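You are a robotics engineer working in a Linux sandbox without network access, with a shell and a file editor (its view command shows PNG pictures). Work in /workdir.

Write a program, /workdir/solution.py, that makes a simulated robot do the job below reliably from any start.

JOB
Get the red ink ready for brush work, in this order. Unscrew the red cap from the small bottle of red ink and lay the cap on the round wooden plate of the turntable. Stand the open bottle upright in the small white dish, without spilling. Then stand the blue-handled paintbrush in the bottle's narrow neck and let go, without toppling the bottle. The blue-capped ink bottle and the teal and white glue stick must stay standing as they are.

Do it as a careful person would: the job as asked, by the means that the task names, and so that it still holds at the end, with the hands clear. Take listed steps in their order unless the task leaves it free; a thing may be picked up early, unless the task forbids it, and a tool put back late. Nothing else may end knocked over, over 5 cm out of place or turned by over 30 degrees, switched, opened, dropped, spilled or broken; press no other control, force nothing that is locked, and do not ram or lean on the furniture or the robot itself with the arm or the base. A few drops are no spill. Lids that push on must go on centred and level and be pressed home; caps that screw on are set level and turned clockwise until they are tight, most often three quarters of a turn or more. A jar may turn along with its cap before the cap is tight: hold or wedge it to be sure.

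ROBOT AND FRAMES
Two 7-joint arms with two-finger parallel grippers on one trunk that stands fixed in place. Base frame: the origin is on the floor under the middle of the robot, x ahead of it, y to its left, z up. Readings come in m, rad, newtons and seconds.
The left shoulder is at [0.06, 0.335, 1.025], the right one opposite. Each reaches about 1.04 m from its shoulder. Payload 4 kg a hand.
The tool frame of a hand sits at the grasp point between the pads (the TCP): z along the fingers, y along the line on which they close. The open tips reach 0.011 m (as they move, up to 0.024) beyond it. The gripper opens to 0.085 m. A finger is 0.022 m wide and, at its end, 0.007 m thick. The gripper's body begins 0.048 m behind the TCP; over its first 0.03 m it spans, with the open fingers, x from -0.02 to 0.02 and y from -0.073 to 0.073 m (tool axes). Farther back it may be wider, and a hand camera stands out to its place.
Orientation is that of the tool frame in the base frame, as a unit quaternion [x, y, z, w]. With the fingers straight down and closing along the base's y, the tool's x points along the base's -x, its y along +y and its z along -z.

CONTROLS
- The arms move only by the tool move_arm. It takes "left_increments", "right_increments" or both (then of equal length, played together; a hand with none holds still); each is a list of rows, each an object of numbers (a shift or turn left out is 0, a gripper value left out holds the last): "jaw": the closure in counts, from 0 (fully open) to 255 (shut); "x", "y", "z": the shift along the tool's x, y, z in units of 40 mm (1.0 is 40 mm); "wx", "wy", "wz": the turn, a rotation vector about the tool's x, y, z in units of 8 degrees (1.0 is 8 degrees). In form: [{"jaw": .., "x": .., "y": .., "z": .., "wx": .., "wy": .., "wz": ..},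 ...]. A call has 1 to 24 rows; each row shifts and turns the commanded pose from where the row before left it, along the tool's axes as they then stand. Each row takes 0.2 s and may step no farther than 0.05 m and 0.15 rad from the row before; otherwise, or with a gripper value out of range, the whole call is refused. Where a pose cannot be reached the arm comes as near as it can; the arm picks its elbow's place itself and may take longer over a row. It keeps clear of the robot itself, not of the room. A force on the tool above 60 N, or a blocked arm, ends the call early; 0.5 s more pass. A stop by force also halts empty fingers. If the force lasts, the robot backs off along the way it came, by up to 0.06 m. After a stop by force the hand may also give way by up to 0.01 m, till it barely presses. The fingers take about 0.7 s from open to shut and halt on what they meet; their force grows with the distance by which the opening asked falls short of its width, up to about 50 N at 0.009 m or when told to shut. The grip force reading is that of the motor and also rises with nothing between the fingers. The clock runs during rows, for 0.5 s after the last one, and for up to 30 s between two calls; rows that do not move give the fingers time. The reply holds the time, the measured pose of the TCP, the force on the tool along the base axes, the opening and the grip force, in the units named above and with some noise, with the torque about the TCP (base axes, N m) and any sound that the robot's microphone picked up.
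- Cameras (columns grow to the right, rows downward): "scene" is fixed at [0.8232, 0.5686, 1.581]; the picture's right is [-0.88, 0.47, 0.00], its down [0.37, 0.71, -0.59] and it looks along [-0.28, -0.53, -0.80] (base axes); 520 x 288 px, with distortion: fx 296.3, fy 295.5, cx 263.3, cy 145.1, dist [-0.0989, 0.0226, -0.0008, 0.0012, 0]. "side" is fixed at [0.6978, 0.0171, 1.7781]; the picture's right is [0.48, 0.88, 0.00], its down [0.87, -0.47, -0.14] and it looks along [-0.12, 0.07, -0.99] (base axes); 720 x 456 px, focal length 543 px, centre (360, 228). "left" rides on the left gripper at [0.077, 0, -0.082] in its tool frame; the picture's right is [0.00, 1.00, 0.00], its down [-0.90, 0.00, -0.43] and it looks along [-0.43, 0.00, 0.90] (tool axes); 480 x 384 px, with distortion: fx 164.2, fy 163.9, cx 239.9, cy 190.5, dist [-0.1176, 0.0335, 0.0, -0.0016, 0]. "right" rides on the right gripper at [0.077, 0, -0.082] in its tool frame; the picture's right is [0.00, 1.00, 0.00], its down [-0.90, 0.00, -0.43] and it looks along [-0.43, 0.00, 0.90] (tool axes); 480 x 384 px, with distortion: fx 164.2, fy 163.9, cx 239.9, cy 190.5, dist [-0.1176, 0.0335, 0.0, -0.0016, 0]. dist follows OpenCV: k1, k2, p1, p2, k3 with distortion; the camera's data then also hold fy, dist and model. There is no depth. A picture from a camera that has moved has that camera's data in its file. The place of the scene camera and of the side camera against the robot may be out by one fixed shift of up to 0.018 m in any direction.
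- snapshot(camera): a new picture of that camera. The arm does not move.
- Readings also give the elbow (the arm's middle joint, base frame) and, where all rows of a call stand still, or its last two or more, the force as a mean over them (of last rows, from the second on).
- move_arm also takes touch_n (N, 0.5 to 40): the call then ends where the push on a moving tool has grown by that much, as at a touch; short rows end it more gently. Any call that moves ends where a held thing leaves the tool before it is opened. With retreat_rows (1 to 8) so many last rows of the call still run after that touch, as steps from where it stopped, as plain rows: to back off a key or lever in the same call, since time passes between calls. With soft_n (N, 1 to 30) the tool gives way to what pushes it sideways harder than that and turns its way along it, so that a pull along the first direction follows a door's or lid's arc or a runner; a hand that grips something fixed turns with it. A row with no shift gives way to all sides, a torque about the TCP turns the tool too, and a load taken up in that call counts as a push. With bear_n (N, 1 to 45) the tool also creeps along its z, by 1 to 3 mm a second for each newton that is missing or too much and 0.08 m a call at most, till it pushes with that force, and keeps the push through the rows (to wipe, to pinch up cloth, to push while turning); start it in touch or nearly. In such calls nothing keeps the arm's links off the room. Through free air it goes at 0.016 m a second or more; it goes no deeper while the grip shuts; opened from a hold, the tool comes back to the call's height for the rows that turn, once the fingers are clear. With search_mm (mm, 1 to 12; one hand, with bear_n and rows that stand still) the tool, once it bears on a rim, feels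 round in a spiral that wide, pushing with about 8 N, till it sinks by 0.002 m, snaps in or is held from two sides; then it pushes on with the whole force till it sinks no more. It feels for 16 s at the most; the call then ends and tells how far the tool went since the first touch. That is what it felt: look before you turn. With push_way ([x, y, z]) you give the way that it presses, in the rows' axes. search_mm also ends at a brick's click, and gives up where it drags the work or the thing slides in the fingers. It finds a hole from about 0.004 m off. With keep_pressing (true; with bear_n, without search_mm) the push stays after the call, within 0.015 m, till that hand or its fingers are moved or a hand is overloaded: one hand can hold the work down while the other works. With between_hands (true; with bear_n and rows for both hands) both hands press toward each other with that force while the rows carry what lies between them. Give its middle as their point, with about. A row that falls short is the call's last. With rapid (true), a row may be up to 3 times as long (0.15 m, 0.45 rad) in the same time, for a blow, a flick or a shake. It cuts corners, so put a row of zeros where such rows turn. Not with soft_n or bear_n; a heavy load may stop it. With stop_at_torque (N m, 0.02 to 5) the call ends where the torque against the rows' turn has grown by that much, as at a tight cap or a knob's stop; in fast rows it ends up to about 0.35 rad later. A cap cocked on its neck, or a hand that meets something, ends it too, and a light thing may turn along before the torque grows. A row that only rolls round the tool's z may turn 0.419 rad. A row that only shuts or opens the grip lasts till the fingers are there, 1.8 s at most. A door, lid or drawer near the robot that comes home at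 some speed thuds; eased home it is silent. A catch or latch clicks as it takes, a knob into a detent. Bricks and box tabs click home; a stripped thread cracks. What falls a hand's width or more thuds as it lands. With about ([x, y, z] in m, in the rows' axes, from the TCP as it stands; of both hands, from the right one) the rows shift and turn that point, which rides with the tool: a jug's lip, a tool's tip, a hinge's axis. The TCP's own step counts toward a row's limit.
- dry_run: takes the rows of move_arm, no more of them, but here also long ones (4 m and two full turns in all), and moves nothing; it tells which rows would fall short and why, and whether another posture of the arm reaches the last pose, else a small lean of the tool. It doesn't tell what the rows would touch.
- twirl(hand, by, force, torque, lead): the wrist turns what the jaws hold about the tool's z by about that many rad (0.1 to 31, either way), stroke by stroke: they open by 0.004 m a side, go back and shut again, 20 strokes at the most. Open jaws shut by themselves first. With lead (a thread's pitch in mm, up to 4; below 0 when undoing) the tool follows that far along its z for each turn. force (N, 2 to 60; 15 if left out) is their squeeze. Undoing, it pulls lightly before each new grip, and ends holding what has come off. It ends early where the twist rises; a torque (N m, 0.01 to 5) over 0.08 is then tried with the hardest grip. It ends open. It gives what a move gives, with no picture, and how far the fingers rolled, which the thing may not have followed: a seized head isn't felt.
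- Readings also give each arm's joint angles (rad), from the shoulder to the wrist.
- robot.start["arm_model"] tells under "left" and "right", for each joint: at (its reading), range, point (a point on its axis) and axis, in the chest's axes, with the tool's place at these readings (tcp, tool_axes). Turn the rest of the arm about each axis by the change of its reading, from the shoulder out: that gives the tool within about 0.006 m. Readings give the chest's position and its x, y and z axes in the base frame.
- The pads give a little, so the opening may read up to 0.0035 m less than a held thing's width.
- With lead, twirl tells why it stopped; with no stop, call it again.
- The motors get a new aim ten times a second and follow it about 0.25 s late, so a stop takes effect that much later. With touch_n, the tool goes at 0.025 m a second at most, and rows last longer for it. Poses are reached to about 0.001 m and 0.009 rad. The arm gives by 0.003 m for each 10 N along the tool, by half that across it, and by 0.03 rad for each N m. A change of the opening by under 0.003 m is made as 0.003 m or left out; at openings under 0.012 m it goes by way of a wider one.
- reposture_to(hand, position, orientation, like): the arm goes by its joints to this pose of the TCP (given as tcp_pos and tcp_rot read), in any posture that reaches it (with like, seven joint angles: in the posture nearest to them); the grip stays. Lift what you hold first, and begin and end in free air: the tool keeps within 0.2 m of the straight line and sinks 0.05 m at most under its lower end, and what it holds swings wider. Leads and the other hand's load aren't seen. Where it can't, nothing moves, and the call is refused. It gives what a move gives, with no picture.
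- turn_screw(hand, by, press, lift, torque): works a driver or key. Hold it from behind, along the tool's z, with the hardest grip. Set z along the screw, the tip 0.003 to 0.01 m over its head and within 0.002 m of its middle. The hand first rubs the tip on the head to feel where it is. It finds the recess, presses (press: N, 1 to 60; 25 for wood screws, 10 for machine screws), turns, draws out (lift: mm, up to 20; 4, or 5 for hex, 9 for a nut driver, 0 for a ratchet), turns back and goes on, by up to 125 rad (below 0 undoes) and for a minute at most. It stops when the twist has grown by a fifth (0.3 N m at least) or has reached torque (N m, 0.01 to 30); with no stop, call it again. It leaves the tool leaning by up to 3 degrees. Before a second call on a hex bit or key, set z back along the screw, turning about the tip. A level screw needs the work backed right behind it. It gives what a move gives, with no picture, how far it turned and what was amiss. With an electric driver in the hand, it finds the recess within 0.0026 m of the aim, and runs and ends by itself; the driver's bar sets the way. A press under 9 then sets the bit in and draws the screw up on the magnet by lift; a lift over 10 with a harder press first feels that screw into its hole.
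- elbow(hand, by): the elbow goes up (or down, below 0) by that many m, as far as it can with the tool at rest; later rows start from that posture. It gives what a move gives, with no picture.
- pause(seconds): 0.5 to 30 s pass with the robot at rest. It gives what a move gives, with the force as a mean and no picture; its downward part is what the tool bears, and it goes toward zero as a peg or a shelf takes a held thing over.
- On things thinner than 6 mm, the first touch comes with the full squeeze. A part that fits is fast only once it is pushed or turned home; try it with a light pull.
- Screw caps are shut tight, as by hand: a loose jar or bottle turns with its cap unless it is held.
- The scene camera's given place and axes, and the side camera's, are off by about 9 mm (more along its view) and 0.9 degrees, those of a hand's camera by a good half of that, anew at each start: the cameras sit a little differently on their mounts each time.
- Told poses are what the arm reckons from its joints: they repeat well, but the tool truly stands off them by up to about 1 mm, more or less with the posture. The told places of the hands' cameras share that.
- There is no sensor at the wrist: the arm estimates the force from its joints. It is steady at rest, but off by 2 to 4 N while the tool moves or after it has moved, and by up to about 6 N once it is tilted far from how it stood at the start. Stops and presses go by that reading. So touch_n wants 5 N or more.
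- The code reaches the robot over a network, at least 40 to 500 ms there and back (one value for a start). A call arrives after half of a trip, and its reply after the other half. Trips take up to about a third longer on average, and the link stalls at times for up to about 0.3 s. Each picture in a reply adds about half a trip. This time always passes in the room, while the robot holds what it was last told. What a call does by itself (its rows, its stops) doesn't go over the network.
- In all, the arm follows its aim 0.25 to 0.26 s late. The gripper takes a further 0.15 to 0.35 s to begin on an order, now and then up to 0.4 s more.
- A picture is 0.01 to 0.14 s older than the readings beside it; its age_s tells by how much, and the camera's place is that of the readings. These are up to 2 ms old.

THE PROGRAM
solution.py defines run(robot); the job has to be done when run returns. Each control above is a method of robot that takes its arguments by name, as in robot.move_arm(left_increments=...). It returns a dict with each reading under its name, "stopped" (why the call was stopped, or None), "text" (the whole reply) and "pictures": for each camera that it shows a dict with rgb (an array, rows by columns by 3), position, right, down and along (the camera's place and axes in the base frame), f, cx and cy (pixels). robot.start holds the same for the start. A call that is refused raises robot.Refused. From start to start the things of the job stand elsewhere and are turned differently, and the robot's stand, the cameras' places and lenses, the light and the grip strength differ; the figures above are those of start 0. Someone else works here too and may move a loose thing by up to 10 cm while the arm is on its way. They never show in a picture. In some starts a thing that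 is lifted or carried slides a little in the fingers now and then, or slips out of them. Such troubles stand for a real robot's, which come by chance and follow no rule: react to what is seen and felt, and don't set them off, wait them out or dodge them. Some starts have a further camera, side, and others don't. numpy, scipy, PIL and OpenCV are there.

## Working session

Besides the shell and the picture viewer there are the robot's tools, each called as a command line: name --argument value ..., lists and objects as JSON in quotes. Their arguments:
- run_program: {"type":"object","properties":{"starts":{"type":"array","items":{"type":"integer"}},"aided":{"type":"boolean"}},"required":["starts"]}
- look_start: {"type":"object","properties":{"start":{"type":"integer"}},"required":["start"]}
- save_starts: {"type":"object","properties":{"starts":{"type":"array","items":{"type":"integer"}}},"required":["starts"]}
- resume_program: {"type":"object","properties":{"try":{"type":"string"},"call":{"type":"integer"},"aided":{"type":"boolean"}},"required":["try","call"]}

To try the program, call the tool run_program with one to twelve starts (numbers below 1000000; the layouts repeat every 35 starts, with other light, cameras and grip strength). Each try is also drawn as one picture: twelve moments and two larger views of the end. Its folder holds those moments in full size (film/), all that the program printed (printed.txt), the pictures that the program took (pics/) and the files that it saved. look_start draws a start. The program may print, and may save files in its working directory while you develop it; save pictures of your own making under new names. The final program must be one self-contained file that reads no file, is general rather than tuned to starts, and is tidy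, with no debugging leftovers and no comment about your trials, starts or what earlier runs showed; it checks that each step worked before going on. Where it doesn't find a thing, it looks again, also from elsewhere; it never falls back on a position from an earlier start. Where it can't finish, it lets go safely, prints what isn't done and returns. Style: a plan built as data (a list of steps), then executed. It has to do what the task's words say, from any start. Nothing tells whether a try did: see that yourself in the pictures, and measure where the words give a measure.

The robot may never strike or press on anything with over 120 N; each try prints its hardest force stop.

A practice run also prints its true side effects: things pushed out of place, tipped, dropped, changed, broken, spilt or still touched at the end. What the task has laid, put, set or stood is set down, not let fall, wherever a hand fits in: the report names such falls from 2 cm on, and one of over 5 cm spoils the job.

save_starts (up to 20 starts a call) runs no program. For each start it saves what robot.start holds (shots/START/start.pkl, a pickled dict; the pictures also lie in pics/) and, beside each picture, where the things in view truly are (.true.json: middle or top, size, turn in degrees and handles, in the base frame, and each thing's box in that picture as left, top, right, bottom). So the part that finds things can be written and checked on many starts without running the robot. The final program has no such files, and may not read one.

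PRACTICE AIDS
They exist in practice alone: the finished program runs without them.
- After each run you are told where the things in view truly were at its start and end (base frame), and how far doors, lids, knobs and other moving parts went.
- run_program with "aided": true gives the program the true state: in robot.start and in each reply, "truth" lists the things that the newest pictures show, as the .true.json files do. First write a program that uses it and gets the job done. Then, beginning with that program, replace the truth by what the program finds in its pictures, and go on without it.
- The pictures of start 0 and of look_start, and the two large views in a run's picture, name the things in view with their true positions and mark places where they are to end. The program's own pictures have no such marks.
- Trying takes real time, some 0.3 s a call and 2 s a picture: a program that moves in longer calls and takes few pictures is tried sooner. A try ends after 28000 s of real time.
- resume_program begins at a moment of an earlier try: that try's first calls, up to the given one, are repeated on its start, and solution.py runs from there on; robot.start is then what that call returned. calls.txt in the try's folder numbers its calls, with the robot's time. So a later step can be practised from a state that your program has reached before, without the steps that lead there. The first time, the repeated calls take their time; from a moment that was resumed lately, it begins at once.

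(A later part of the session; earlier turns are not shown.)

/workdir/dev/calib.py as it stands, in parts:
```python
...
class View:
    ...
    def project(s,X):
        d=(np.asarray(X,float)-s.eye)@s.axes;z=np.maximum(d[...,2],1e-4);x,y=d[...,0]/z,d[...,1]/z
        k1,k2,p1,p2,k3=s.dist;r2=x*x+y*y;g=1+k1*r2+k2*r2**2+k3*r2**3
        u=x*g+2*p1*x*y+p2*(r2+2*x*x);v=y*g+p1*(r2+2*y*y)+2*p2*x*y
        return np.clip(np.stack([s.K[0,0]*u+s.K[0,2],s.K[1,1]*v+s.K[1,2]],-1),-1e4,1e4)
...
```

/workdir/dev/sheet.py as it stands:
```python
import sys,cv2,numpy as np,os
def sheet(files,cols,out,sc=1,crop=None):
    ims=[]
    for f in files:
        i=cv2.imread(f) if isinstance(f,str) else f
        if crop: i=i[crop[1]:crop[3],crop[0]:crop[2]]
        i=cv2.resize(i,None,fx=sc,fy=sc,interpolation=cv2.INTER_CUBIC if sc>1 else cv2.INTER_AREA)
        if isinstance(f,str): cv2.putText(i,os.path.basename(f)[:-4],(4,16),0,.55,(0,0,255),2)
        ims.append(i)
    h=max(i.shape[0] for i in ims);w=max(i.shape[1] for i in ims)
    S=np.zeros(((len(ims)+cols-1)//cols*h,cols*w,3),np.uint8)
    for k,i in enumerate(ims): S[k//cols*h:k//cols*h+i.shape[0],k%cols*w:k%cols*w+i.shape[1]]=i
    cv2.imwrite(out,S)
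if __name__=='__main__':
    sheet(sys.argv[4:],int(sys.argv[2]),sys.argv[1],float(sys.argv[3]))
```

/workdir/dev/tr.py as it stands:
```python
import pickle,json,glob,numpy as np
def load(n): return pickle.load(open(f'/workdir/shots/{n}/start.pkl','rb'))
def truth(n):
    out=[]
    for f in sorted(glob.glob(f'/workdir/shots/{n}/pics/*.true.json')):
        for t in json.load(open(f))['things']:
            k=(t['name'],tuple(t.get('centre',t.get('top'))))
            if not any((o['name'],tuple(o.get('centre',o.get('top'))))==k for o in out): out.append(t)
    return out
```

View /workdir/dev/s1.png

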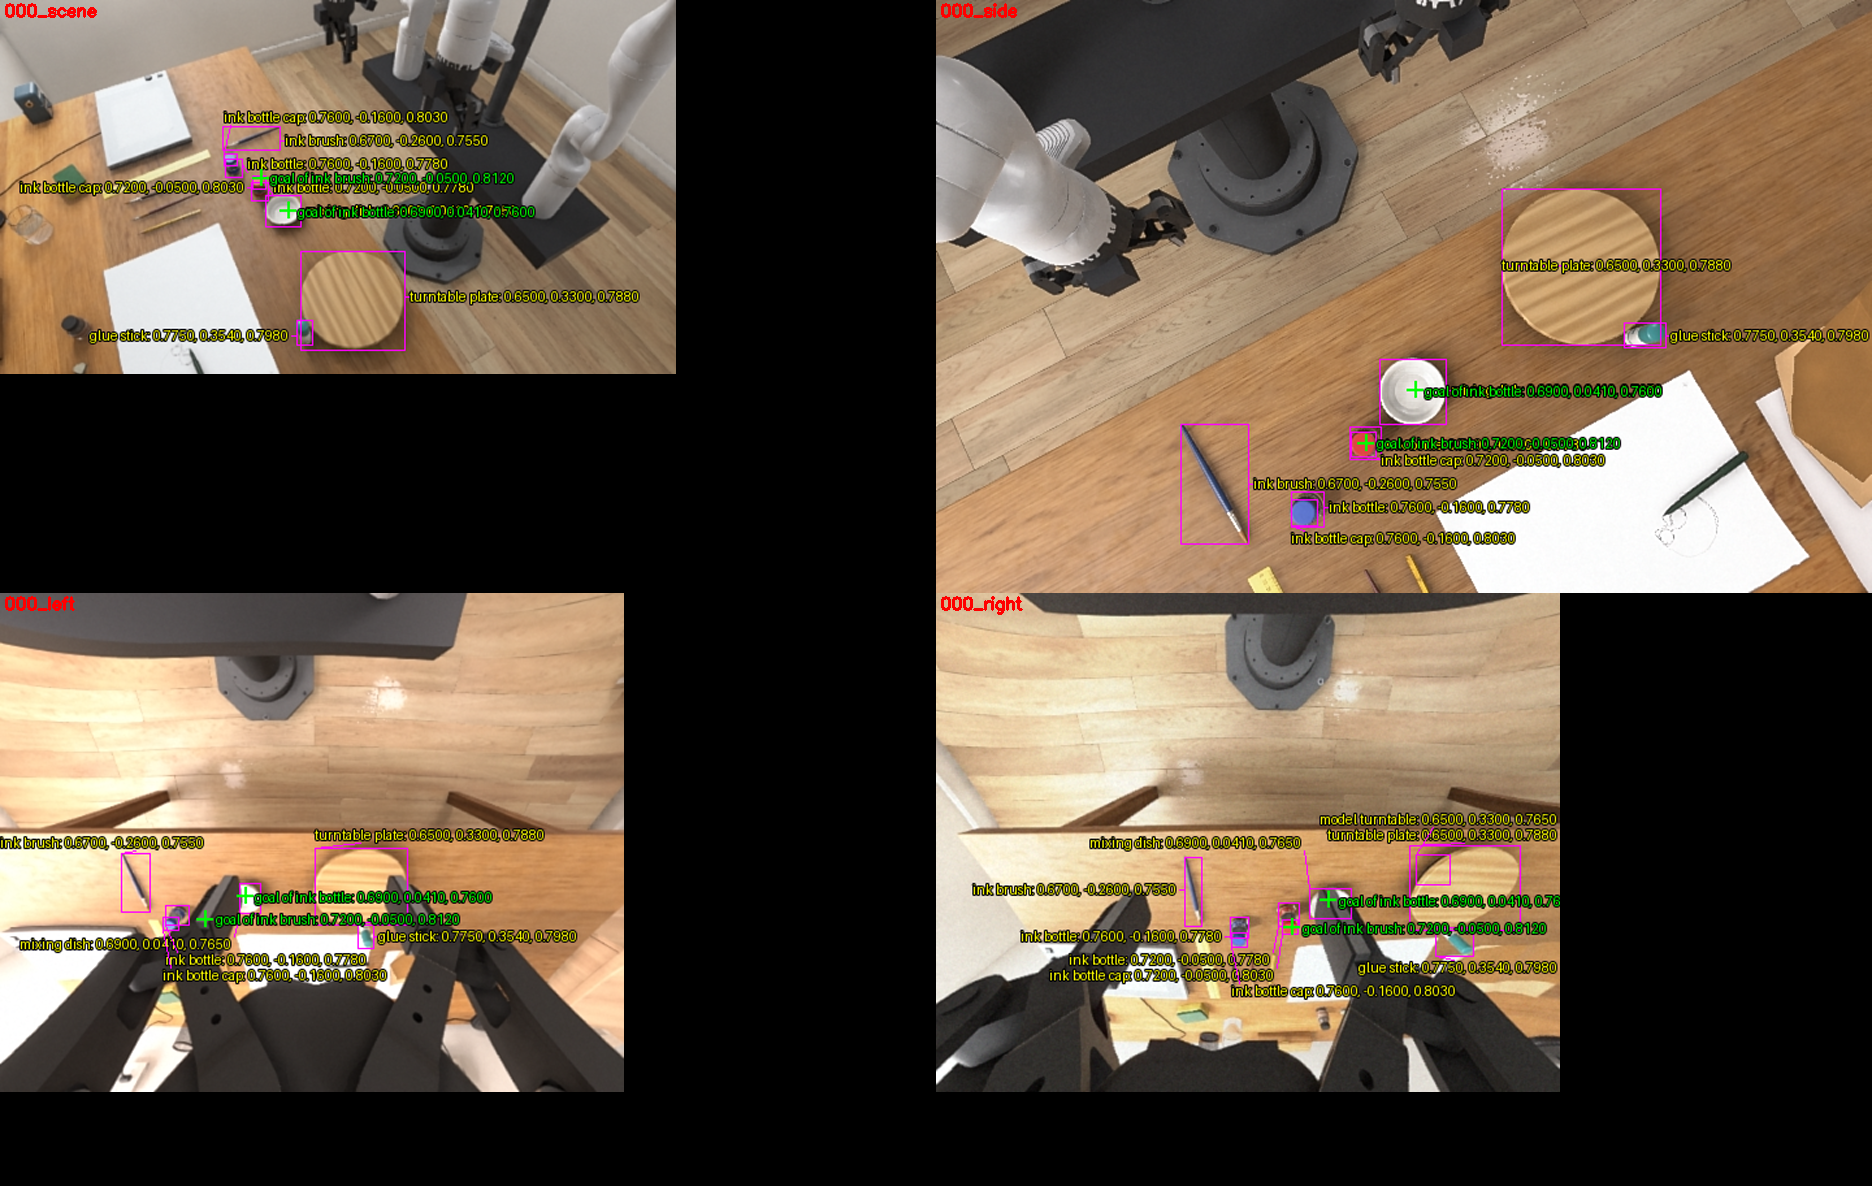

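```bash
cd /workdir; python3 - <<'E'
import sys; sys.path.insert(0,'dev')
from tr import *
for n in range(35):
    T=truth(n); g=lambda nm:[t for t in T if t['name']==nm]
    b=sorted([t['centre'][:2] for t in g('ink bottle')],key=lambda c:-c[1])
    st=load(n)
    print(n,'red',b[0],'blue',b[1] if len(b)>1 else None,'dish',g('mixing dish')[0]['centre'][:2],'glue',[t['centre'][:2] for t in g('glue stick')],'brush',g('ink brush')[0]['centre'][:2],g('ink brush')[0]['yaw'],'tt',g('turntable plate')[0]['centre'][:2], 'side' in st['pictures'], np.round(st['left_tcp_pos'],2),np.round(st['right_tcp_pos'],2))
E
cat runs/007_start0/printed.txt | head -40
```

```text
0 red [0.72, -0.05] blue [0.76, -0.16] dish [0.69, 0.041] glue [[0.775, 0.354]] brush [0.67, -0.26] -90.0 tt [0.65, 0.33] True [0.41 0.21 1.1 ] [ 0.44 -0.15  1.05]
1 red [0.67, 0.0] blue [0.71, -0.11] dish [0.589, 0.183] glue [[0.731, 0.101]] brush [0.62, -0.21] -90.0 tt [0.6, 0.38] True [0.48 0.25 1.02] [ 0.45 -0.1   1.08]
2 red [0.72, -0.05] blue [0.76, -0.16] dish [0.609, 0.096] glue [[0.741, 0.182]] brush [0.67, -0.26] -90.0 tt [0.65, 0.33] True [0.41 0.22 1.12] [ 0.51 -0.18  1.03]
3 red [0.72, -0.05] blue [0.76, -0.16] dish [0.708, 0.051] glue [[0.637, 0.158]] brush [0.67, -0.26] -90.0 tt [0.65, 0.33] True [0.43 0.17 1.1 ] [ 0.42 -0.19  1.1 ]
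4 red [0.77, -0.05] blue [0.81, -0.16] dish [0.822, 0.066] glue [[0.759, 0.159]] brush [0.72, -0.26] -90.0 tt [0.7, 0.33] True [0.43 0.17 1.07] [ 0.5  -0.21  1.05]
rep [0.5477, -0.134, 0.8883] [-0.532, 0.904, -0.641, 2.311, 0.778, -0.75, 0.346] 44.5
right go [ 0.5593 -0.1197  0.7999] err [-0.4  0.9 -0.5] [-0.13 -0.14  0.02] None [] [-0.398, 1.145, -0.501, 2.234, 0.738, -0.906, 0.499] [-0.2, -1.1, 1.3] 46.0
right go [ 0.5945 -0.0777  0.7755] err [ 0.5 -0.2  0.2] [0.06 0.15 0.21] None [] [-0.291, 1.216, -0.518, 2.089, 0.677, -0.873, 0.482] [0.5, -1.2, 0.0] 47.4
right jaw 255 0.0407 49.9 [0.2, -0.2, 0.4] 49.2
   T {'name': 'ink bottle', 'centre': [0.601, -0.07, 0.778], 'yaw': -90.0, 'tilt': 0}
   T {'name': 'ink bottle cap', 'centre': [0.601, -0.07, 0.803], 'yaw': -90.0, 'tilt': 0}
left go [ 0.601 -0.07   0.82 ] err [-0.2 -0.2  0.1] [-0.26  0.01 -0.05] None [] [0.929, 1.194, 0.974, 0.813, -0.888, 1.44, -1.152] [-0.9, -0.2, 0.8] 51.0
['time_s: 59.0', 'left_tcp_pos: [0.5991, -0.0671, 0.8185]', 'left_tcp_rot: [0.386, 0.923, -0.004, 0.012]', 'left_wrist_force: [-9.0, 8.4, -1.2]', 'left_mean force: [-7.76, 6.54, -0.87]', 'left_ft_torque: [-0.33, -0.79, -0.95]', 'left_grip_width: 0.0471', 'left_gripper_force: 0.2', 'left_joint angles: [0.915, 1.14, 0.84, 0.883, -0.773, 1.342, -2.635]', 'right_tcp_pos: [0.6, -0.0853, 0.7758]', 'right_tcp_rot: [0.763, 0.347, 0.485, -0.247]', 'right_wrist_force: [12.2, -8.2, 3.5]', 'right_mean force: [9.93, -7.51, 3.44]', 'right_ft_torque: [0.66, 1.26, 0.98]', 'right_grip_width: 0.0407', 'right_gripper_force: 49.7', 'fingers rolled: -1.501', 'strokes: 2'] None
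   T {'name': 'ink bottle', 'centre': [0.606, -0.078, 0.779], 'yaw': -89.0, 'tilt': 2}
   T {'name': 'ink bottle cap', 'centre': [0.606, -0.078, 0.804], 'yaw': -9.0, 'tilt': 2}
['time_s: 94.6', 'left_tcp_pos: [0.5858, -0.064, 0.8554]', 'left_tcp_rot: [0.208, 0.978, -0.017, 0.014]', 'left_wrist_force: [-4.8, 1.4, 1.6]', 'left_ft_torque: [-0.09, -0.2, -0.36]', 'left_grip_width: 0.0851', 'left_gripper_force: 0.0', 'left_joint angles: [0.972, 1.091, 0.963, 0.949, -0.86, 1.396, -2.95]', 'right_tcp_pos: [0.6072, -0.0888, 0.7767]', 'right_tcp_rot: [0.765, 0.344, 0.477, -0.262]', 'right_wrist_force: [4.2, -2.5, 0.0]', 'right_ft_torque: [0.35, 0.25, 0.55]', 'right_grip_width: 0.0407', 'right_gripper_force: 49.8', 'stopped: the force on the tool changed by as much as was asked; the commanded pose is now the measured one', 'fingers rolled: 0.0', 'strokes: 0'] the force on the tool changed by as much as was asked; the commanded pose is now the measured one
   T {'name': 'ink bottle', 'centre': [0.613, -0.081, 0.779], 'yaw': -88.0, 'tilt': 4}
   T {'name': 'ink bottle cap', 'centre': [0.615, -0.082, 0.804], 'yaw': -9.0, 'tilt': 4}
['time_s: 97.6', 'left_tcp_pos: [0.5852, -0.0625, 0.8549]', 'left_tcp_rot: [0.205, 0.978, -0.018, 0.015]', 'left_wrist_force: [-0.5, -1.0, 0.3]', 'left_mean force: [-0.55, -1.04, 0.36]', 'left_ft_torque: [0.15, 0.01, -0.14]', 'left_grip_width: 0.0', 'left_gripper_force: 39.5', 'left_joint angles: [0.976, 1.087, 0.963, 0.963, -0.86, 1.389, -2.948]', 'right_tcp_pos: [0.6066, -0.089, 0.7766]', 'right_tcp_rot: [0.765, 0.345, 0.479, -0.257]', 'right_wrist_force: [0.8, -1.3, -0.9]', 'right_mean force: [0.65, -1.27, -0.9]', 'right_ft_torque: [0.11, -0.29, 0.24]', 'right_grip_width: 0.0407', 'right_gripper_force: 49.8', 'fingers rolled: 0.0', 'strokes: 0', 'stopped: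 the jaws are shut, and hold nothing'] the jaws are shut, and hold nothing
   T {'name': 'ink bottle', 'centre': [0.613, -0.082, 0.779], 'yaw': -88.0, 'tilt': 3}
   T {'name': 'ink bottle cap', 'centre': [0.614, -0.082, 0.804], 'yaw': -9.0, 'tilt': 3}Traceback (most recent call last):
  File "<stdin>", line 7, in <module>
IndexError: list index out of range
```

```bash
cd /workdir; ls runs/008_start0/pics runs/009_start0/pics runs/010_start0/pics runs/007_start0/pics runs/004_start0/pics | grep png; cat runs/010_start0/calls.txt | cut -c1-200 | tail -20
```

```text
000_left.png
000_right.png
000_scene.png
000_side.png
019_left.png
021_left.png
026_left.png
032_left.png
036_right.png
037_left.png
039_right.png
043_left.png
044_right.png
045_scene.png
046_side.png
040_right.png
043_right.png
046_right.png
048_right.png
047_right.png
062_right.png
078_right.png
094_right.png
110_right.png
119_right.png
120_left.png
126_left.png
131_left.png
134_left.png
136_left.png
141_left.png
144_left.png
146_left.png
150_right.png
154_right.png
156_right.png
160_right.png
164_right.png
166_right.png
168_right.png
169_left.png
171_right.png
174_right.png
177_right.png
179_right.png
180_left.png
129 170.9 s snapshot
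130 172.7 s move_arm
131 175.6 s move_arm
132 175.7 s snapshot
133 178.9 s move_arm
134 178.9 s snapshot
135 181.2 s move_arm
136 181.3 s snapshot
137 181.4 s snapshot
138 183.7 s move_arm
139 183.8 s snapshot
140 186.9 s move_arm
141 187.0 s snapshot
142 188.1 s move_arm
143 189.3 s move_arm
144 189.3 s snapshot
145 192.1 s move_arm
146 192.2 s snapshot
147 192.2 s snapshot
148 195.8 s pause
```

```bash
cd /workdir; python3 - <<'E'
import sys; sys.path.insert(0,'dev')
from tr import *
for n in range(35):
    T=truth(n); g=lambda nm:[t for t in T if t['name']==nm]
    b=sorted([t['centre'][:2] for t in g('ink bottle')],key=lambda c:-c[1])
    st=load(n)
    print(n,'b',b,'dish',[t['centre'][:2] for t in g('mixing dish')],'glue',[t['centre'][:2] for t in g('glue stick')],'br',[t['centre'][:2] for t in g('ink brush')], int('side' in st['pictures']), *np.round(st['left_tcp_pos'],2),*np.round(st['right_tcp_pos'],2))
E
python3 dev/sheet.py dev/s1.png 4 1 runs/011_start2/pics/*_left.png runs/011_start2/pics/*_right.png
```

```text
0 b [[0.72, -0.05], [0.76, -0.16]] dish [[0.69, 0.041]] glue [[0.775, 0.354]] br [[0.67, -0.26]] 1 0.41 0.21 1.1 0.44 -0.15 1.05
1 b [[0.67, 0.0], [0.71, -0.11]] dish [[0.589, 0.183]] glue [[0.731, 0.101]] br [[0.62, -0.21]] 1 0.48 0.25 1.02 0.45 -0.1 1.08
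2 b [[0.72, -0.05], [0.76, -0.16]] dish [[0.609, 0.096]] glue [[0.741, 0.182]] br [[0.67, -0.26]] 1 0.41 0.22 1.12 0.51 -0.18 1.03
3 b [[0.72, -0.05], [0.76, -0.16]] dish [[0.708, 0.051]] glue [[0.637, 0.158]] br [[0.67, -0.26]] 1 0.43 0.17 1.1 0.42 -0.19 1.1
4 b [[0.77, -0.05], [0.81, -0.16]] dish [[0.822, 0.066]] glue [[0.759, 0.159]] br [[0.72, -0.26]] 1 0.43 0.17 1.07 0.5 -0.21 1.05
5 b [[0.77, -0.05], [0.81, -0.16]] dish [[0.784, 0.047]] glue [[0.67, 0.059]] br [[0.72, -0.26]] 1 0.41 0.21 1.12 0.41 -0.21 1.12
6 b [[0.72, -0.05], [0.76, -0.16]] dish [[0.707, 0.051]] glue [[0.587, 0.193]] br [[0.67, -0.26]] 1 0.42 0.19 1.13 0.5 -0.21 1.05
7 b [[0.72, 0.0], [0.76, -0.11]] dish [[0.768, 0.209]] glue [[0.65, 0.1]] br [[0.67, -0.21]] 1 0.42 0.18 1.11 0.44 -0.13 1.12
8 b [[0.72, -0.1], [0.76, -0.21]] dish [[0.656, 0.061]] glue [[0.758, 0.078]] br [[0.67, -0.31]] 1 0.43 0.17 1.12 0.51 -0.2 1.02
9 b [[0.72, -0.05], [0.76, -0.16]] dish [[0.754, 0.132]] glue [[0.772, 0.259]] br [[0.67, -0.26]] 1 0.49 0.24 1.04 0.43 -0.16 1.06
10 b [[0.72, 0.0], [0.76, -0.11]] dish [[0.634, -0.003]] glue [[0.656, 0.152]] br [[0.67, -0.21]] 1 0.47 0.26 1.05 0.43 -0.15 1.12
11 b [[0.67, -0.05], [0.71, -0.16]] dish [[0.601, 0.036]] glue [[0.502, 0.14]] br [[0.62, -0.26]] 1 0.43 0.17 1.1 0.48 -0.26 1.08
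12 b [[0.72, -0.05], [0.76, -0.16]] dish [[0.609, 0.052]] glue [[0.687, 0.18]] br [[0.67, -0.26]] 1 0.41 0.2 1.1 0.49 -0.24 1.05
13 b [[0.67, 0.0], [0.71, -0.11]] dish [[0.533, 0.056]] glue [[0.734, 0.396]] br [[0.62, -0.21]] 1 0.43 0.17 1.07 0.44 -0.12 1.1
14 b [[0.72, -0.1], [0.76, -0.21]] dish [[0.595, 0.018]] glue [[0.775, 0.191]] br [[0.67, -0.31]] 1 0.51 0.19 1.04 0.48 -0.26 1.06
15 b [[0.72, -0.05], [0.76, -0.16]] dish [[0.578, 0.16]] glue [[0.726, 0.168]] br [[0.67, -0.26]] 1 0.43 0.16 1.09 0.5 -0.21 1.04
16 b [[0.72, 0.0], [0.76, -0.11]] dish [[0.58, 0.231]] glue [[0.774, 0.411]] br [[0.67, -0.21]] 1 0.42 0.18 1.12 0.43 -0.17 1.07
17 b [[0.72, -0.1], [0.76, -0.21]] dish [[0.593, 0.095]] glue [[0.761, 0.349]] br [[0.67, -0.31]] 1 0.43 0.15 1.05 0.47 -0.27 1.05
18 b [[0.72, -0.05], [0.76, -0.16]] dish [[0.663, 0.081]] glue [[0.74, 0.198]] br [[0.67, -0.26]] 1 0.42 0.18 1.1 0.48 -0.25 1.04
19 b [[0.72, -0.1], [0.76, -0.21]] dish [[0.68, 0.021]] glue [[0.61, 0.108]] br [[0.67, -0.31]] 1 0.43 0.17 1.08 0.4 -0.22 1.12
20 b [[0.72, -0.1], [0.76, -0.21]] dish [[0.773, -0.005]] glue [[0.614, 0.044]] br [[0.67, -0.31]] 1 0.43 0.17 1.11 0.46 -0.29 1.08
21 b [[0.72, -0.05], [0.76, -0.16]] dish [[0.595, 0.071]] glue [[0.764, 0.41]] br [[0.67, -0.26]] 1 0.44 0.15 1.1 0.51 -0.19 1.03
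22 b [[0.72, -0.05], [0.76, -0.16]] dish [[0.757, 0.174]] glue [[0.636, 0.132]] br [[0.67, -0.26]] 1 0.4 0.22 1.09 0.5 -0.2 1.03
23 b [[0.72, 0.0], [0.76, -0.11]] dish [[0.757, 0.207]] glue [[0.57, 0.206]] br [[0.67, -0.21]] 1 0.47 0.27 1.06 0.51 -0.19 1.02
24 b [[0.67, -0.05], [0.71, -0.16]] dish [[0.541, 0.126]] glue [[0.522, 0.219]] br [[0.62, -0.26]] 1 0.44 0.15 1.12 0.51 -0.19 1.03
25 b [[0.72, -0.1], [0.76, -0.21]] dish [[0.748, 0.024]] glue [[0.593, 0.094]] br [[0.67, -0.31]] 1 0.52 0.16 1.04 0.42 -0.2 1.09
26 b [[0.72, -0.1], [0.76, -0.21]] dish [[0.609, -0.036]] glue [[0.68, 0.128]] br [[0.67, -0.31]] 1 0.43 0.17 1.07 0.5 -0.21 1.06
27 b [[0.77, 0.0], [0.81, -0.11]] dish [[0.641, 0.134]] glue [[0.765, 0.152]] br [[0.72, -0.21]] 1 0.43 0.16 1.05 0.43 -0.16 1.11
28 b [[0.72, -0.05], [0.76, -0.16]] dish [[0.667, 0.165]] glue [[0.763, 0.436]] br [[0.67, -0.26]] 1 0.42 0.18 1.09 0.42 -0.18 1.11
29 b [[0.67, 0.0], [0.71, -0.11]] dish [[0.65, 0.158]] glue [[0.495, 0.158]] br [[0.62, -0.21]] 1 0.48 0.26 1.06 0.45 -0.11 1.03
30 b [[0.72, 0.0], [0.76, -0.11]] dish [[0.699, 0.156]] glue [[0.562, 0.223]] br [[0.67, -0.21]] 1 0.52 0.27 1.04 0.44 -0.13 1.08
31 b [[0.72, -0.1], [0.76, -0.21]] dish [[0.605, 0.054]] glue [[0.738, 0.395]] br [[0.67, -0.31]] 1 0.5 0.21 1.03 0.41 -0.21 1.09
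32 b [[0.67, -0.1], [0.71, -0.21]] dish [[0.589, 0.006]] glue [[0.597, 0.151]] br [[0.62, -0.31]] 1 0.44 0.12 1.1 0.38 -0.25 1.12
33 b [[0.67, -0.1], [0.71, -0.21]] dish [[0.58, 0.022]] glue [[0.599, 0.135]] br [[0.62, -0.31]] 1 0.45 0.11 1.07 0.5 -0.22 1.05
34 b [[0.72, -0.05], [0.76, -0.16]] dish [[0.747, 0.161]] glue [[0.627, 0.172]] br [[0.67, -0.26]] 1 0.43 0.17 1.07 0.43 -0.16 1.06
```

View /workdir/dev/s1.png

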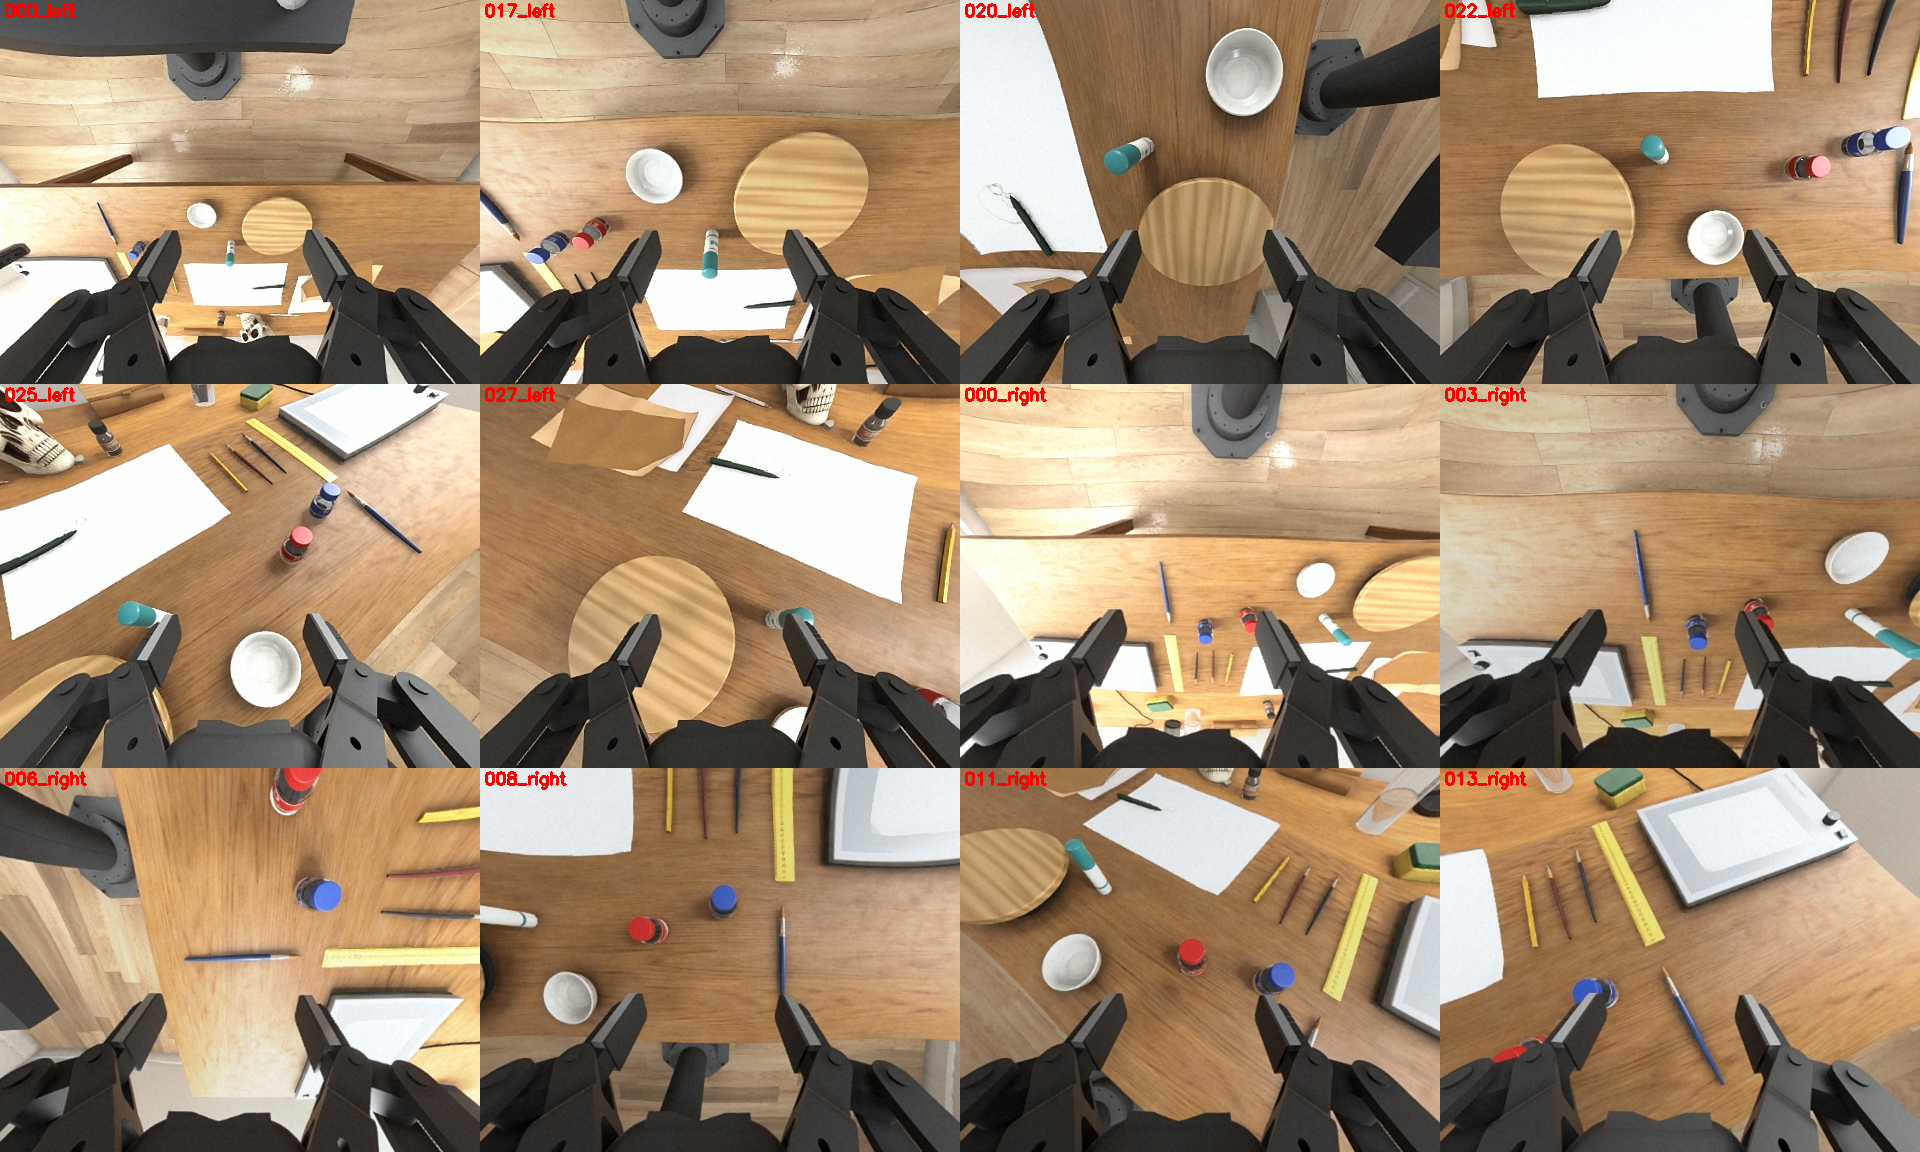

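```bash
cd /workdir; cut -c1-230 runs/010_start0/printed.txt | grep -v '^   T' | head -30; python3 - <<'E'
import pickle,glob,numpy as np
from scipy.spatial.transform import Rotation as Rot
np.set_printoptions(suppress=True,precision=1,linewidth=170)
for f in sorted(glob.glob('runs/011*/cal.pkl'))[:3]:
    st,L=pickle.load(open(f,'rb'));print(f)
    for h in('right','left'):
        rows=[(st['pictures'][h],(np.array(st[h+'_tcp_pos']),Rot.from_quat(st[h+'_tcp_rot']).as_matrix()))]+[(l[1],l[2]) for l in L if l[0]==h]
        print(h,[ (R.T@(p['position']-t)*1000).round(1).tolist() for p,(t,R) in rows])
        print('   w',[ ((p['position']-t-R@[.077,0,-.082])*1000).round(1).tolist() for p,(t,R) in rows])
E
```

```text
right go [ 0.6452 -0.2597  0.7777] err [ 0.1 -0.1 -0.3] [0. 0. 0.] None [] [0.204, 0.784, 0.052, 1.981, -0.284, -0.234, 0.119] [1.0, -1.1, 0.3] 168.1
right jaw 255 0.0087 49.7 [1.0, -1.1, 0.3] 169.5
[{'name': 'ink bottle', 'centre': [0.69, 0.041, 0.785], 'yaw': -89.0, 'tilt': 0}, {'name': 'ink brush', 'centre': [0.67, -0.26, 0.755], 'yaw': -92.0, 'tilt': 91}]
[0.08396917 0.0002     0.08872783]
right go [ 0.6453 -0.2598  0.8074] err [ 0.  -0.1  0.5] [ 0.03  0.   -0.11] None [] [0.23, 0.712, 0.091, 1.976, -0.297, -0.154, 0.127] [0.8, -3.5, -0.7] 170.8
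[{'name': 'ink bottle', 'centre': [0.69, 0.041, 0.785], 'yaw': -89.0, 'tilt': 0}, {'name': 'ink brush', 'centre': [0.67, -0.26, 0.785], 'yaw': -92.0, 'tilt': 91}]
right go [ 0.6  -0.22  0.95] err [-0.3  0.6 -0.1] [ 0.03  0.   -0.11] None [] [0.73, 0.394, 0.581, 1.977, -0.295, 0.239, 0.016] [1.5, -3.1, 1.0] 172.7
right go [ 0.6  -0.2   0.96] err [ 0.9 -0.6 -0.8] [-0.1   0.01  0.25] None [] [0.122, 0.347, -0.187, 2.114, -0.939, -0.166, -0.614] [-0.6, -1.6, 0.0] 175.6
right go [ 0.62 -0.1   0.97] err [-0.2  0.9  0.4] [ 0.09  0.22 -0.03] None [] [-0.267, 0.663, -0.995, 2.089, -0.881, -0.674, -2.04] [0.9, -1.6, 0.7] 178.9
[{'name': 'ink bottle', 'centre': [0.69, 0.041, 0.785], 'yaw': -89.0, 'tilt': 0}, {'name': 'ink brush', 'centre': [0.64, -0.093, 0.945], 'yaw': 177.0, 'tilt': 2}]
right go [0.667  0.0324 0.9597] err [ 0.1 -0.6  0.1] [-0.18 -0.09  0.09] None [] [0.093, 0.831, -0.901, 1.749, -1.08, -0.778, -1.864] [0.1, -2.5, -0.5] 181.2
[{'name': 'ink bottle', 'centre': [0.69, 0.041, 0.785], 'yaw': -89.0, 'tilt': 0}, {'name': 'ink brush', 'centre': [0.688, 0.039, 0.934], 'yaw': 177.0, 'tilt': 1}]
right go [0.667  0.0324 0.9197] err [ 0.6 -0.2  0.5] [-0.18 -0.09  0.09] None [] [0.108, 0.908, -0.876, 1.775, -0.953, -0.82, -1.965] [1.5, -1.5, 1.6] 183.7
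[{'name': 'ink bottle', 'centre': [0.69, 0.041, 0.785], 'yaw': -89.0, 'tilt': 0}, {'name': 'ink brush', 'centre': [0.689, 0.039, 0.895], 'yaw': 177.0, 'tilt': 1}]
right go [0.667  0.0324 0.8697] err [ 0.5 -0.6 11.8] [ 0.04  0.23 -0.13] stopped in row 13 (right hand): the force on the tool changed by as much as was asked; the commanded pose now lies on the row's line, as far along as the too
[{'name': 'ink bottle', 'centre': [0.689, 0.041, 0.785], 'yaw': -89.0, 'tilt': 0}, {'name': 'ink brush', 'centre': [0.688, 0.039, 0.856], 'yaw': 177.0, 'tilt': 2}]
[0.69047177 0.04037388 0.76182429]
right jaw 205 0.0163 0.1 [1.5, 0.3, 1.7] 188.1
[{'name': 'ink bottle', 'centre': [0.689, 0.041, 0.785], 'yaw': -89.0, 'tilt': 0}, {'name': 'ink brush', 'centre': [0.703, 0.053, 0.849], 'yaw': 175.0, 'tilt': 22}]
right jaw 150 0.0357 0.0 [1.5, 0.3, 1.7] 189.3
[{'name': 'ink bottle', 'centre': [0.689, 0.041, 0.785], 'yaw': -89.0, 'tilt': 0}, {'name': 'ink brush', 'centre': [0.703, 0.053, 0.849], 'yaw': 175.0, 'tilt': 22}]
right go [0.606  0.0096 0.9275] err [-0.6 -0.6 -0.2] [0. 0. 0.] None [] [0.089, 0.819, -0.915, 1.981, -0.935, -0.908, -2.098] [1.1, -1.1, 2.2] 192.1
[{'name': 'ink bottle', 'centre': [0.689, 0.041, 0.785], 'yaw': -89.0, 'tilt': 0}, {'name': 'ink brush', 'centre': [0.703, 0.053, 0.849], 'yaw': 175.0, 'tilt': 22}]
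[{'name': 'ink bottle', 'centre': [0.689, 0.041, 0.785], 'yaw': -89.0, 'tilt': 0}, {'name': 'ink brush', 'centre': [0.703, 0.053, 0.849], 'yaw': 175.0, 'tilt': 22}]
runs/011_start1/cal.pkl
right [[76.7, -1.0, -81.3], [77.1, -1.1, -80.5], [75.6, 0.5, -80.8], [77.1, 0.8, -81.1], [75.9, 2.1, -81.3], [78.0, 1.4, -80.8]]
   w [[0.3, -1.0, -0.7], [-0.1, -1.1, -1.5], [0.5, -1.4, -1.2], [0.5, -0.8, -0.8], [1.0, -1.9, -1.2], [0.8, -1.9, -0.3]]
left [[77.2, -0.3, -81.2], [77.2, 0.0, -81.4], [77.0, 0.1, -80.8], [76.7, 0.0, -81.4], [76.7, 0.9, -81.4], [76.2, 0.8, -81.5]]
   w [[-0.2, -0.3, -0.8], [-0.2, 0.0, -0.6], [-0.1, -0.0, -1.2], [-0.0, -0.0, -0.6], [-0.3, -0.9, -0.6], [0.1, -0.9, -0.9]]
runs/011_start10/cal.pkl
right [[77.4, -1.3, -81.3], [77.6, -1.8, -80.2], [75.2, -0.7, -80.2], [76.5, 1.2, -80.9], [75.4, 1.9, -82.0], [76.4, 1.8, -81.0]]
   w [[-0.4, -1.3, -0.7], [-0.6, -1.8, -1.8], [-0.7, -1.9, -1.8], [-0.1, -1.2, -1.2], [0.2, -2.2, -1.1], [-0.6, -1.7, -1.2]]
left [[77.3, -0.4, -81.2], [77.6, 0.1, -81.4], [77.2, 0.6, -81.3], [76.3, 1.2, -81.0], [76.4, 1.2, -81.3], [76.6, 0.5, -81.8]]
   w [[-0.3, -0.4, -0.8], [-0.6, 0.1, -0.6], [-0.6, -0.2, -0.7], [-0.3, -1.2, -1.2], [-0.7, -1.0, -0.9], [0.0, -0.5, -0.4]]
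runs/011_start13/cal.pkl
right [[77.8, -0.5, -81.2], [77.9, -0.5, -80.9], [76.1, -1.3, -81.1], [76.0, 0.5, -81.3], [76.3, -0.4, -81.6], [76.2, 1.2, -81.2]]
   w [[-0.8, -0.5, -0.8], [-0.9, -0.5, -1.1], [-1.3, -0.9, -0.9], [-0.7, -0.5, -1.0], [-0.4, 0.2, -0.8], [-0.6, -1.0, -1.1]]
left [[77.0, 0.0, -81.5], [77.7, 0.2, -80.4], [77.0, 0.9, -81.5], [76.1, 0.4, -81.5], [76.7, -0.1, -81.7], [76.9, -0.3, -81.8]]
   w [[-0.0, 0.0, -0.5], [-0.7, 0.2, -1.6], [-0.9, -0.0, -0.5], [-0.6, -0.4, -0.8], [0.0, 0.1, -0.4], [-0.1, 0.3, -0.2]]
```

```bash
cd /workdir; python3 - <<'E'
import sys; sys.path.insert(0,'dev')
from tr import *
from calib import *
import time
np.set_printoptions(suppress=True,precision=3,linewidth=170)
st=load(0); print(st['arm_model']['left']); print(st['arm_model']['right']['axis'][6])
print([ (round(load(n)['left_joint angles'][6],1),round(load(n)['right_joint angles'][6],1)) for n in range(35)])
out=[]
for n in range(35):
    st=load(n);V=[View(st['pictures'][k]) for k in('left','right','scene')]
    xs=np.arange(.55,.95,.004);ys=np.arange(-.45,.45,.004)
    G=[]
    for v in V:
        I=np.log(v.rgb.astype(np.float32)+10);G.append(np.dstack([I[...,0]-I[...,2],(v.rgb.max(2)>90).astype(np.float32)]))
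    sc=[];Z=np.arange(.6,.92,.005)
    for z in Z:
        X=np.stack(np.broadcast_arrays(xs[:,None],ys[None,:],z),-1);R=[]
        for v,g in zip(V,G):
            m=v.project(X).astype(np.float32);f=cv2.remap(g,m[...,0],m[...,1],cv2.INTER_LINEAR)
            w=(cv2.erode(f[...,1],np.ones((3,3)))>.9).astype(np.float32)
            b=lambda s:cv2.GaussianBlur(f[...,0]*w,(0,0),s)/(cv2.GaussianBlur(w,(0,0),s)+1e-4)
            R.append((b(2)-b(10))*w)
        ncc=lambda a,b:(a*b).sum()/np.sqrt((a*a).sum()*(b*b).sum()+1e-9)
        sc.append([ncc(R[0],R[1]),ncc(R[0],R[2]),ncc(R[1],R[2])])
    sc=np.array(sc);out.append((round(Z[sc.sum(1).argmax()],3),round(sc.sum(1).max(),1)))
print([(float(a),float(b)) for a,b in out])
E
```

```text
{'at': [0.08168, 0.1405, -0.28187, 1.52891, 0.0391, 1.47812, 2.77699], 'range': [[-3.05433, 3.05433], [-2.19911, 2.19911], [-3.05433, 3.05433], [0.03491, 2.53073], [-3.05433, 3.05433], [-2.04204, 2.04204], [-3.05433, 3.05433]], 'point': [[0.06, 0.33, -0.1284], [0.0604, 0.3354, 0.0], [0.0903, 0.3393, 0.2083], [0.1174, 0.3309, 0.4169], [0.3091, 0.251, 0.3977], [0.4076, 0.2132, 0.3879], [0.4074, 0.2131, 0.2204]], 'axis': [[0.0, 0.0, -1.0], [0.0815, 0.9967, 0.0], [0.1396, -0.0114, 0.9901], [0.3528, 0.9349, -0.039], [0.9303, -0.3549, -0.093], [0.3565, 0.9343, -0.0001], [-0.0004, 0.0001, -1.0]], 'slides': [False, False, False, False, False, False, False], 'tcp': [0.4074, 0.2131, 0.0784], 'tool_axes': [[-1.0, -0.0001, 0.0004], [-0.0001, 1.0, 0.0001], [-0.0004, 0.0001, -1.0]]}
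[-0.0014, -0.002, 1.0]
[(2.8, 2.5), (2.4, 2.5), (2.8, 2.5), (2.4, 2.6), (2.5, 2.5), (2.8, 2.5), (2.7, 2.5), (2.6, 2.5), (2.5, 2.5), (2.7, 2.5), (2.7, 2.5), (2.6, 2.4), (2.3, 2.5), (2.6, 2.5), (2.6, 2.4), (2.6, 2.5), (2.7, 2.5), (2.6, 2.5), (2.6, 2.4), (2.4, 2.5), (2.4, 2.5), (2.5, 2.5), (2.7, 2.5), (2.7, 2.5), (2.5, 2.5), (2.5, 2.5), (2.6, 2.6), (2.5, 2.6), (2.7, 2.6), (2.8, 2.4), (2.4, 2.5), (2.7, 2.4), (2.5, 2.4), (2.5, 2.5), (2.6, 2.5)]
[(0.745, 0.699999988079071), (0.77, 0.800000011920929), (0.775, 0.699999988079071), (0.75, 0.800000011920929), (0.745, 0.6000000238418579), (0.76, 0.6000000238418579), (0.765, 0.4000000059604645), (0.74, 0.800000011920929), (0.76, 1.0), (0.755, 0.699999988079071), (0.77, 0.699999988079071), (0.745, 1.100000023841858), (0.755, 0.699999988079071), (0.745, 0.8999999761581421), (0.75, 0.6000000238418579), (0.755, 0.800000011920929), (0.76, 1.2000000476837158), (0.74, 0.8999999761581421), (0.765, 0.800000011920929), (0.745, 0.6000000238418579), (0.765, 0.6000000238418579), (0.755, 1.2000000476837158), (0.755, 0.6000000238418579), (0.77, 0.699999988079071), (0.76, 0.8999999761581421), (0.76, 0.699999988079071), (0.75, 0.699999988079071), (0.785, 0.6000000238418579), (0.75, 1.2000000476837158), (0.75, 1.0), (0.78, 0.800000011920929), (0.76, 0.800000011920929), (0.76, 1.0), (0.765, 0.699999988079071), (0.755, 0.8999999761581421)]
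```

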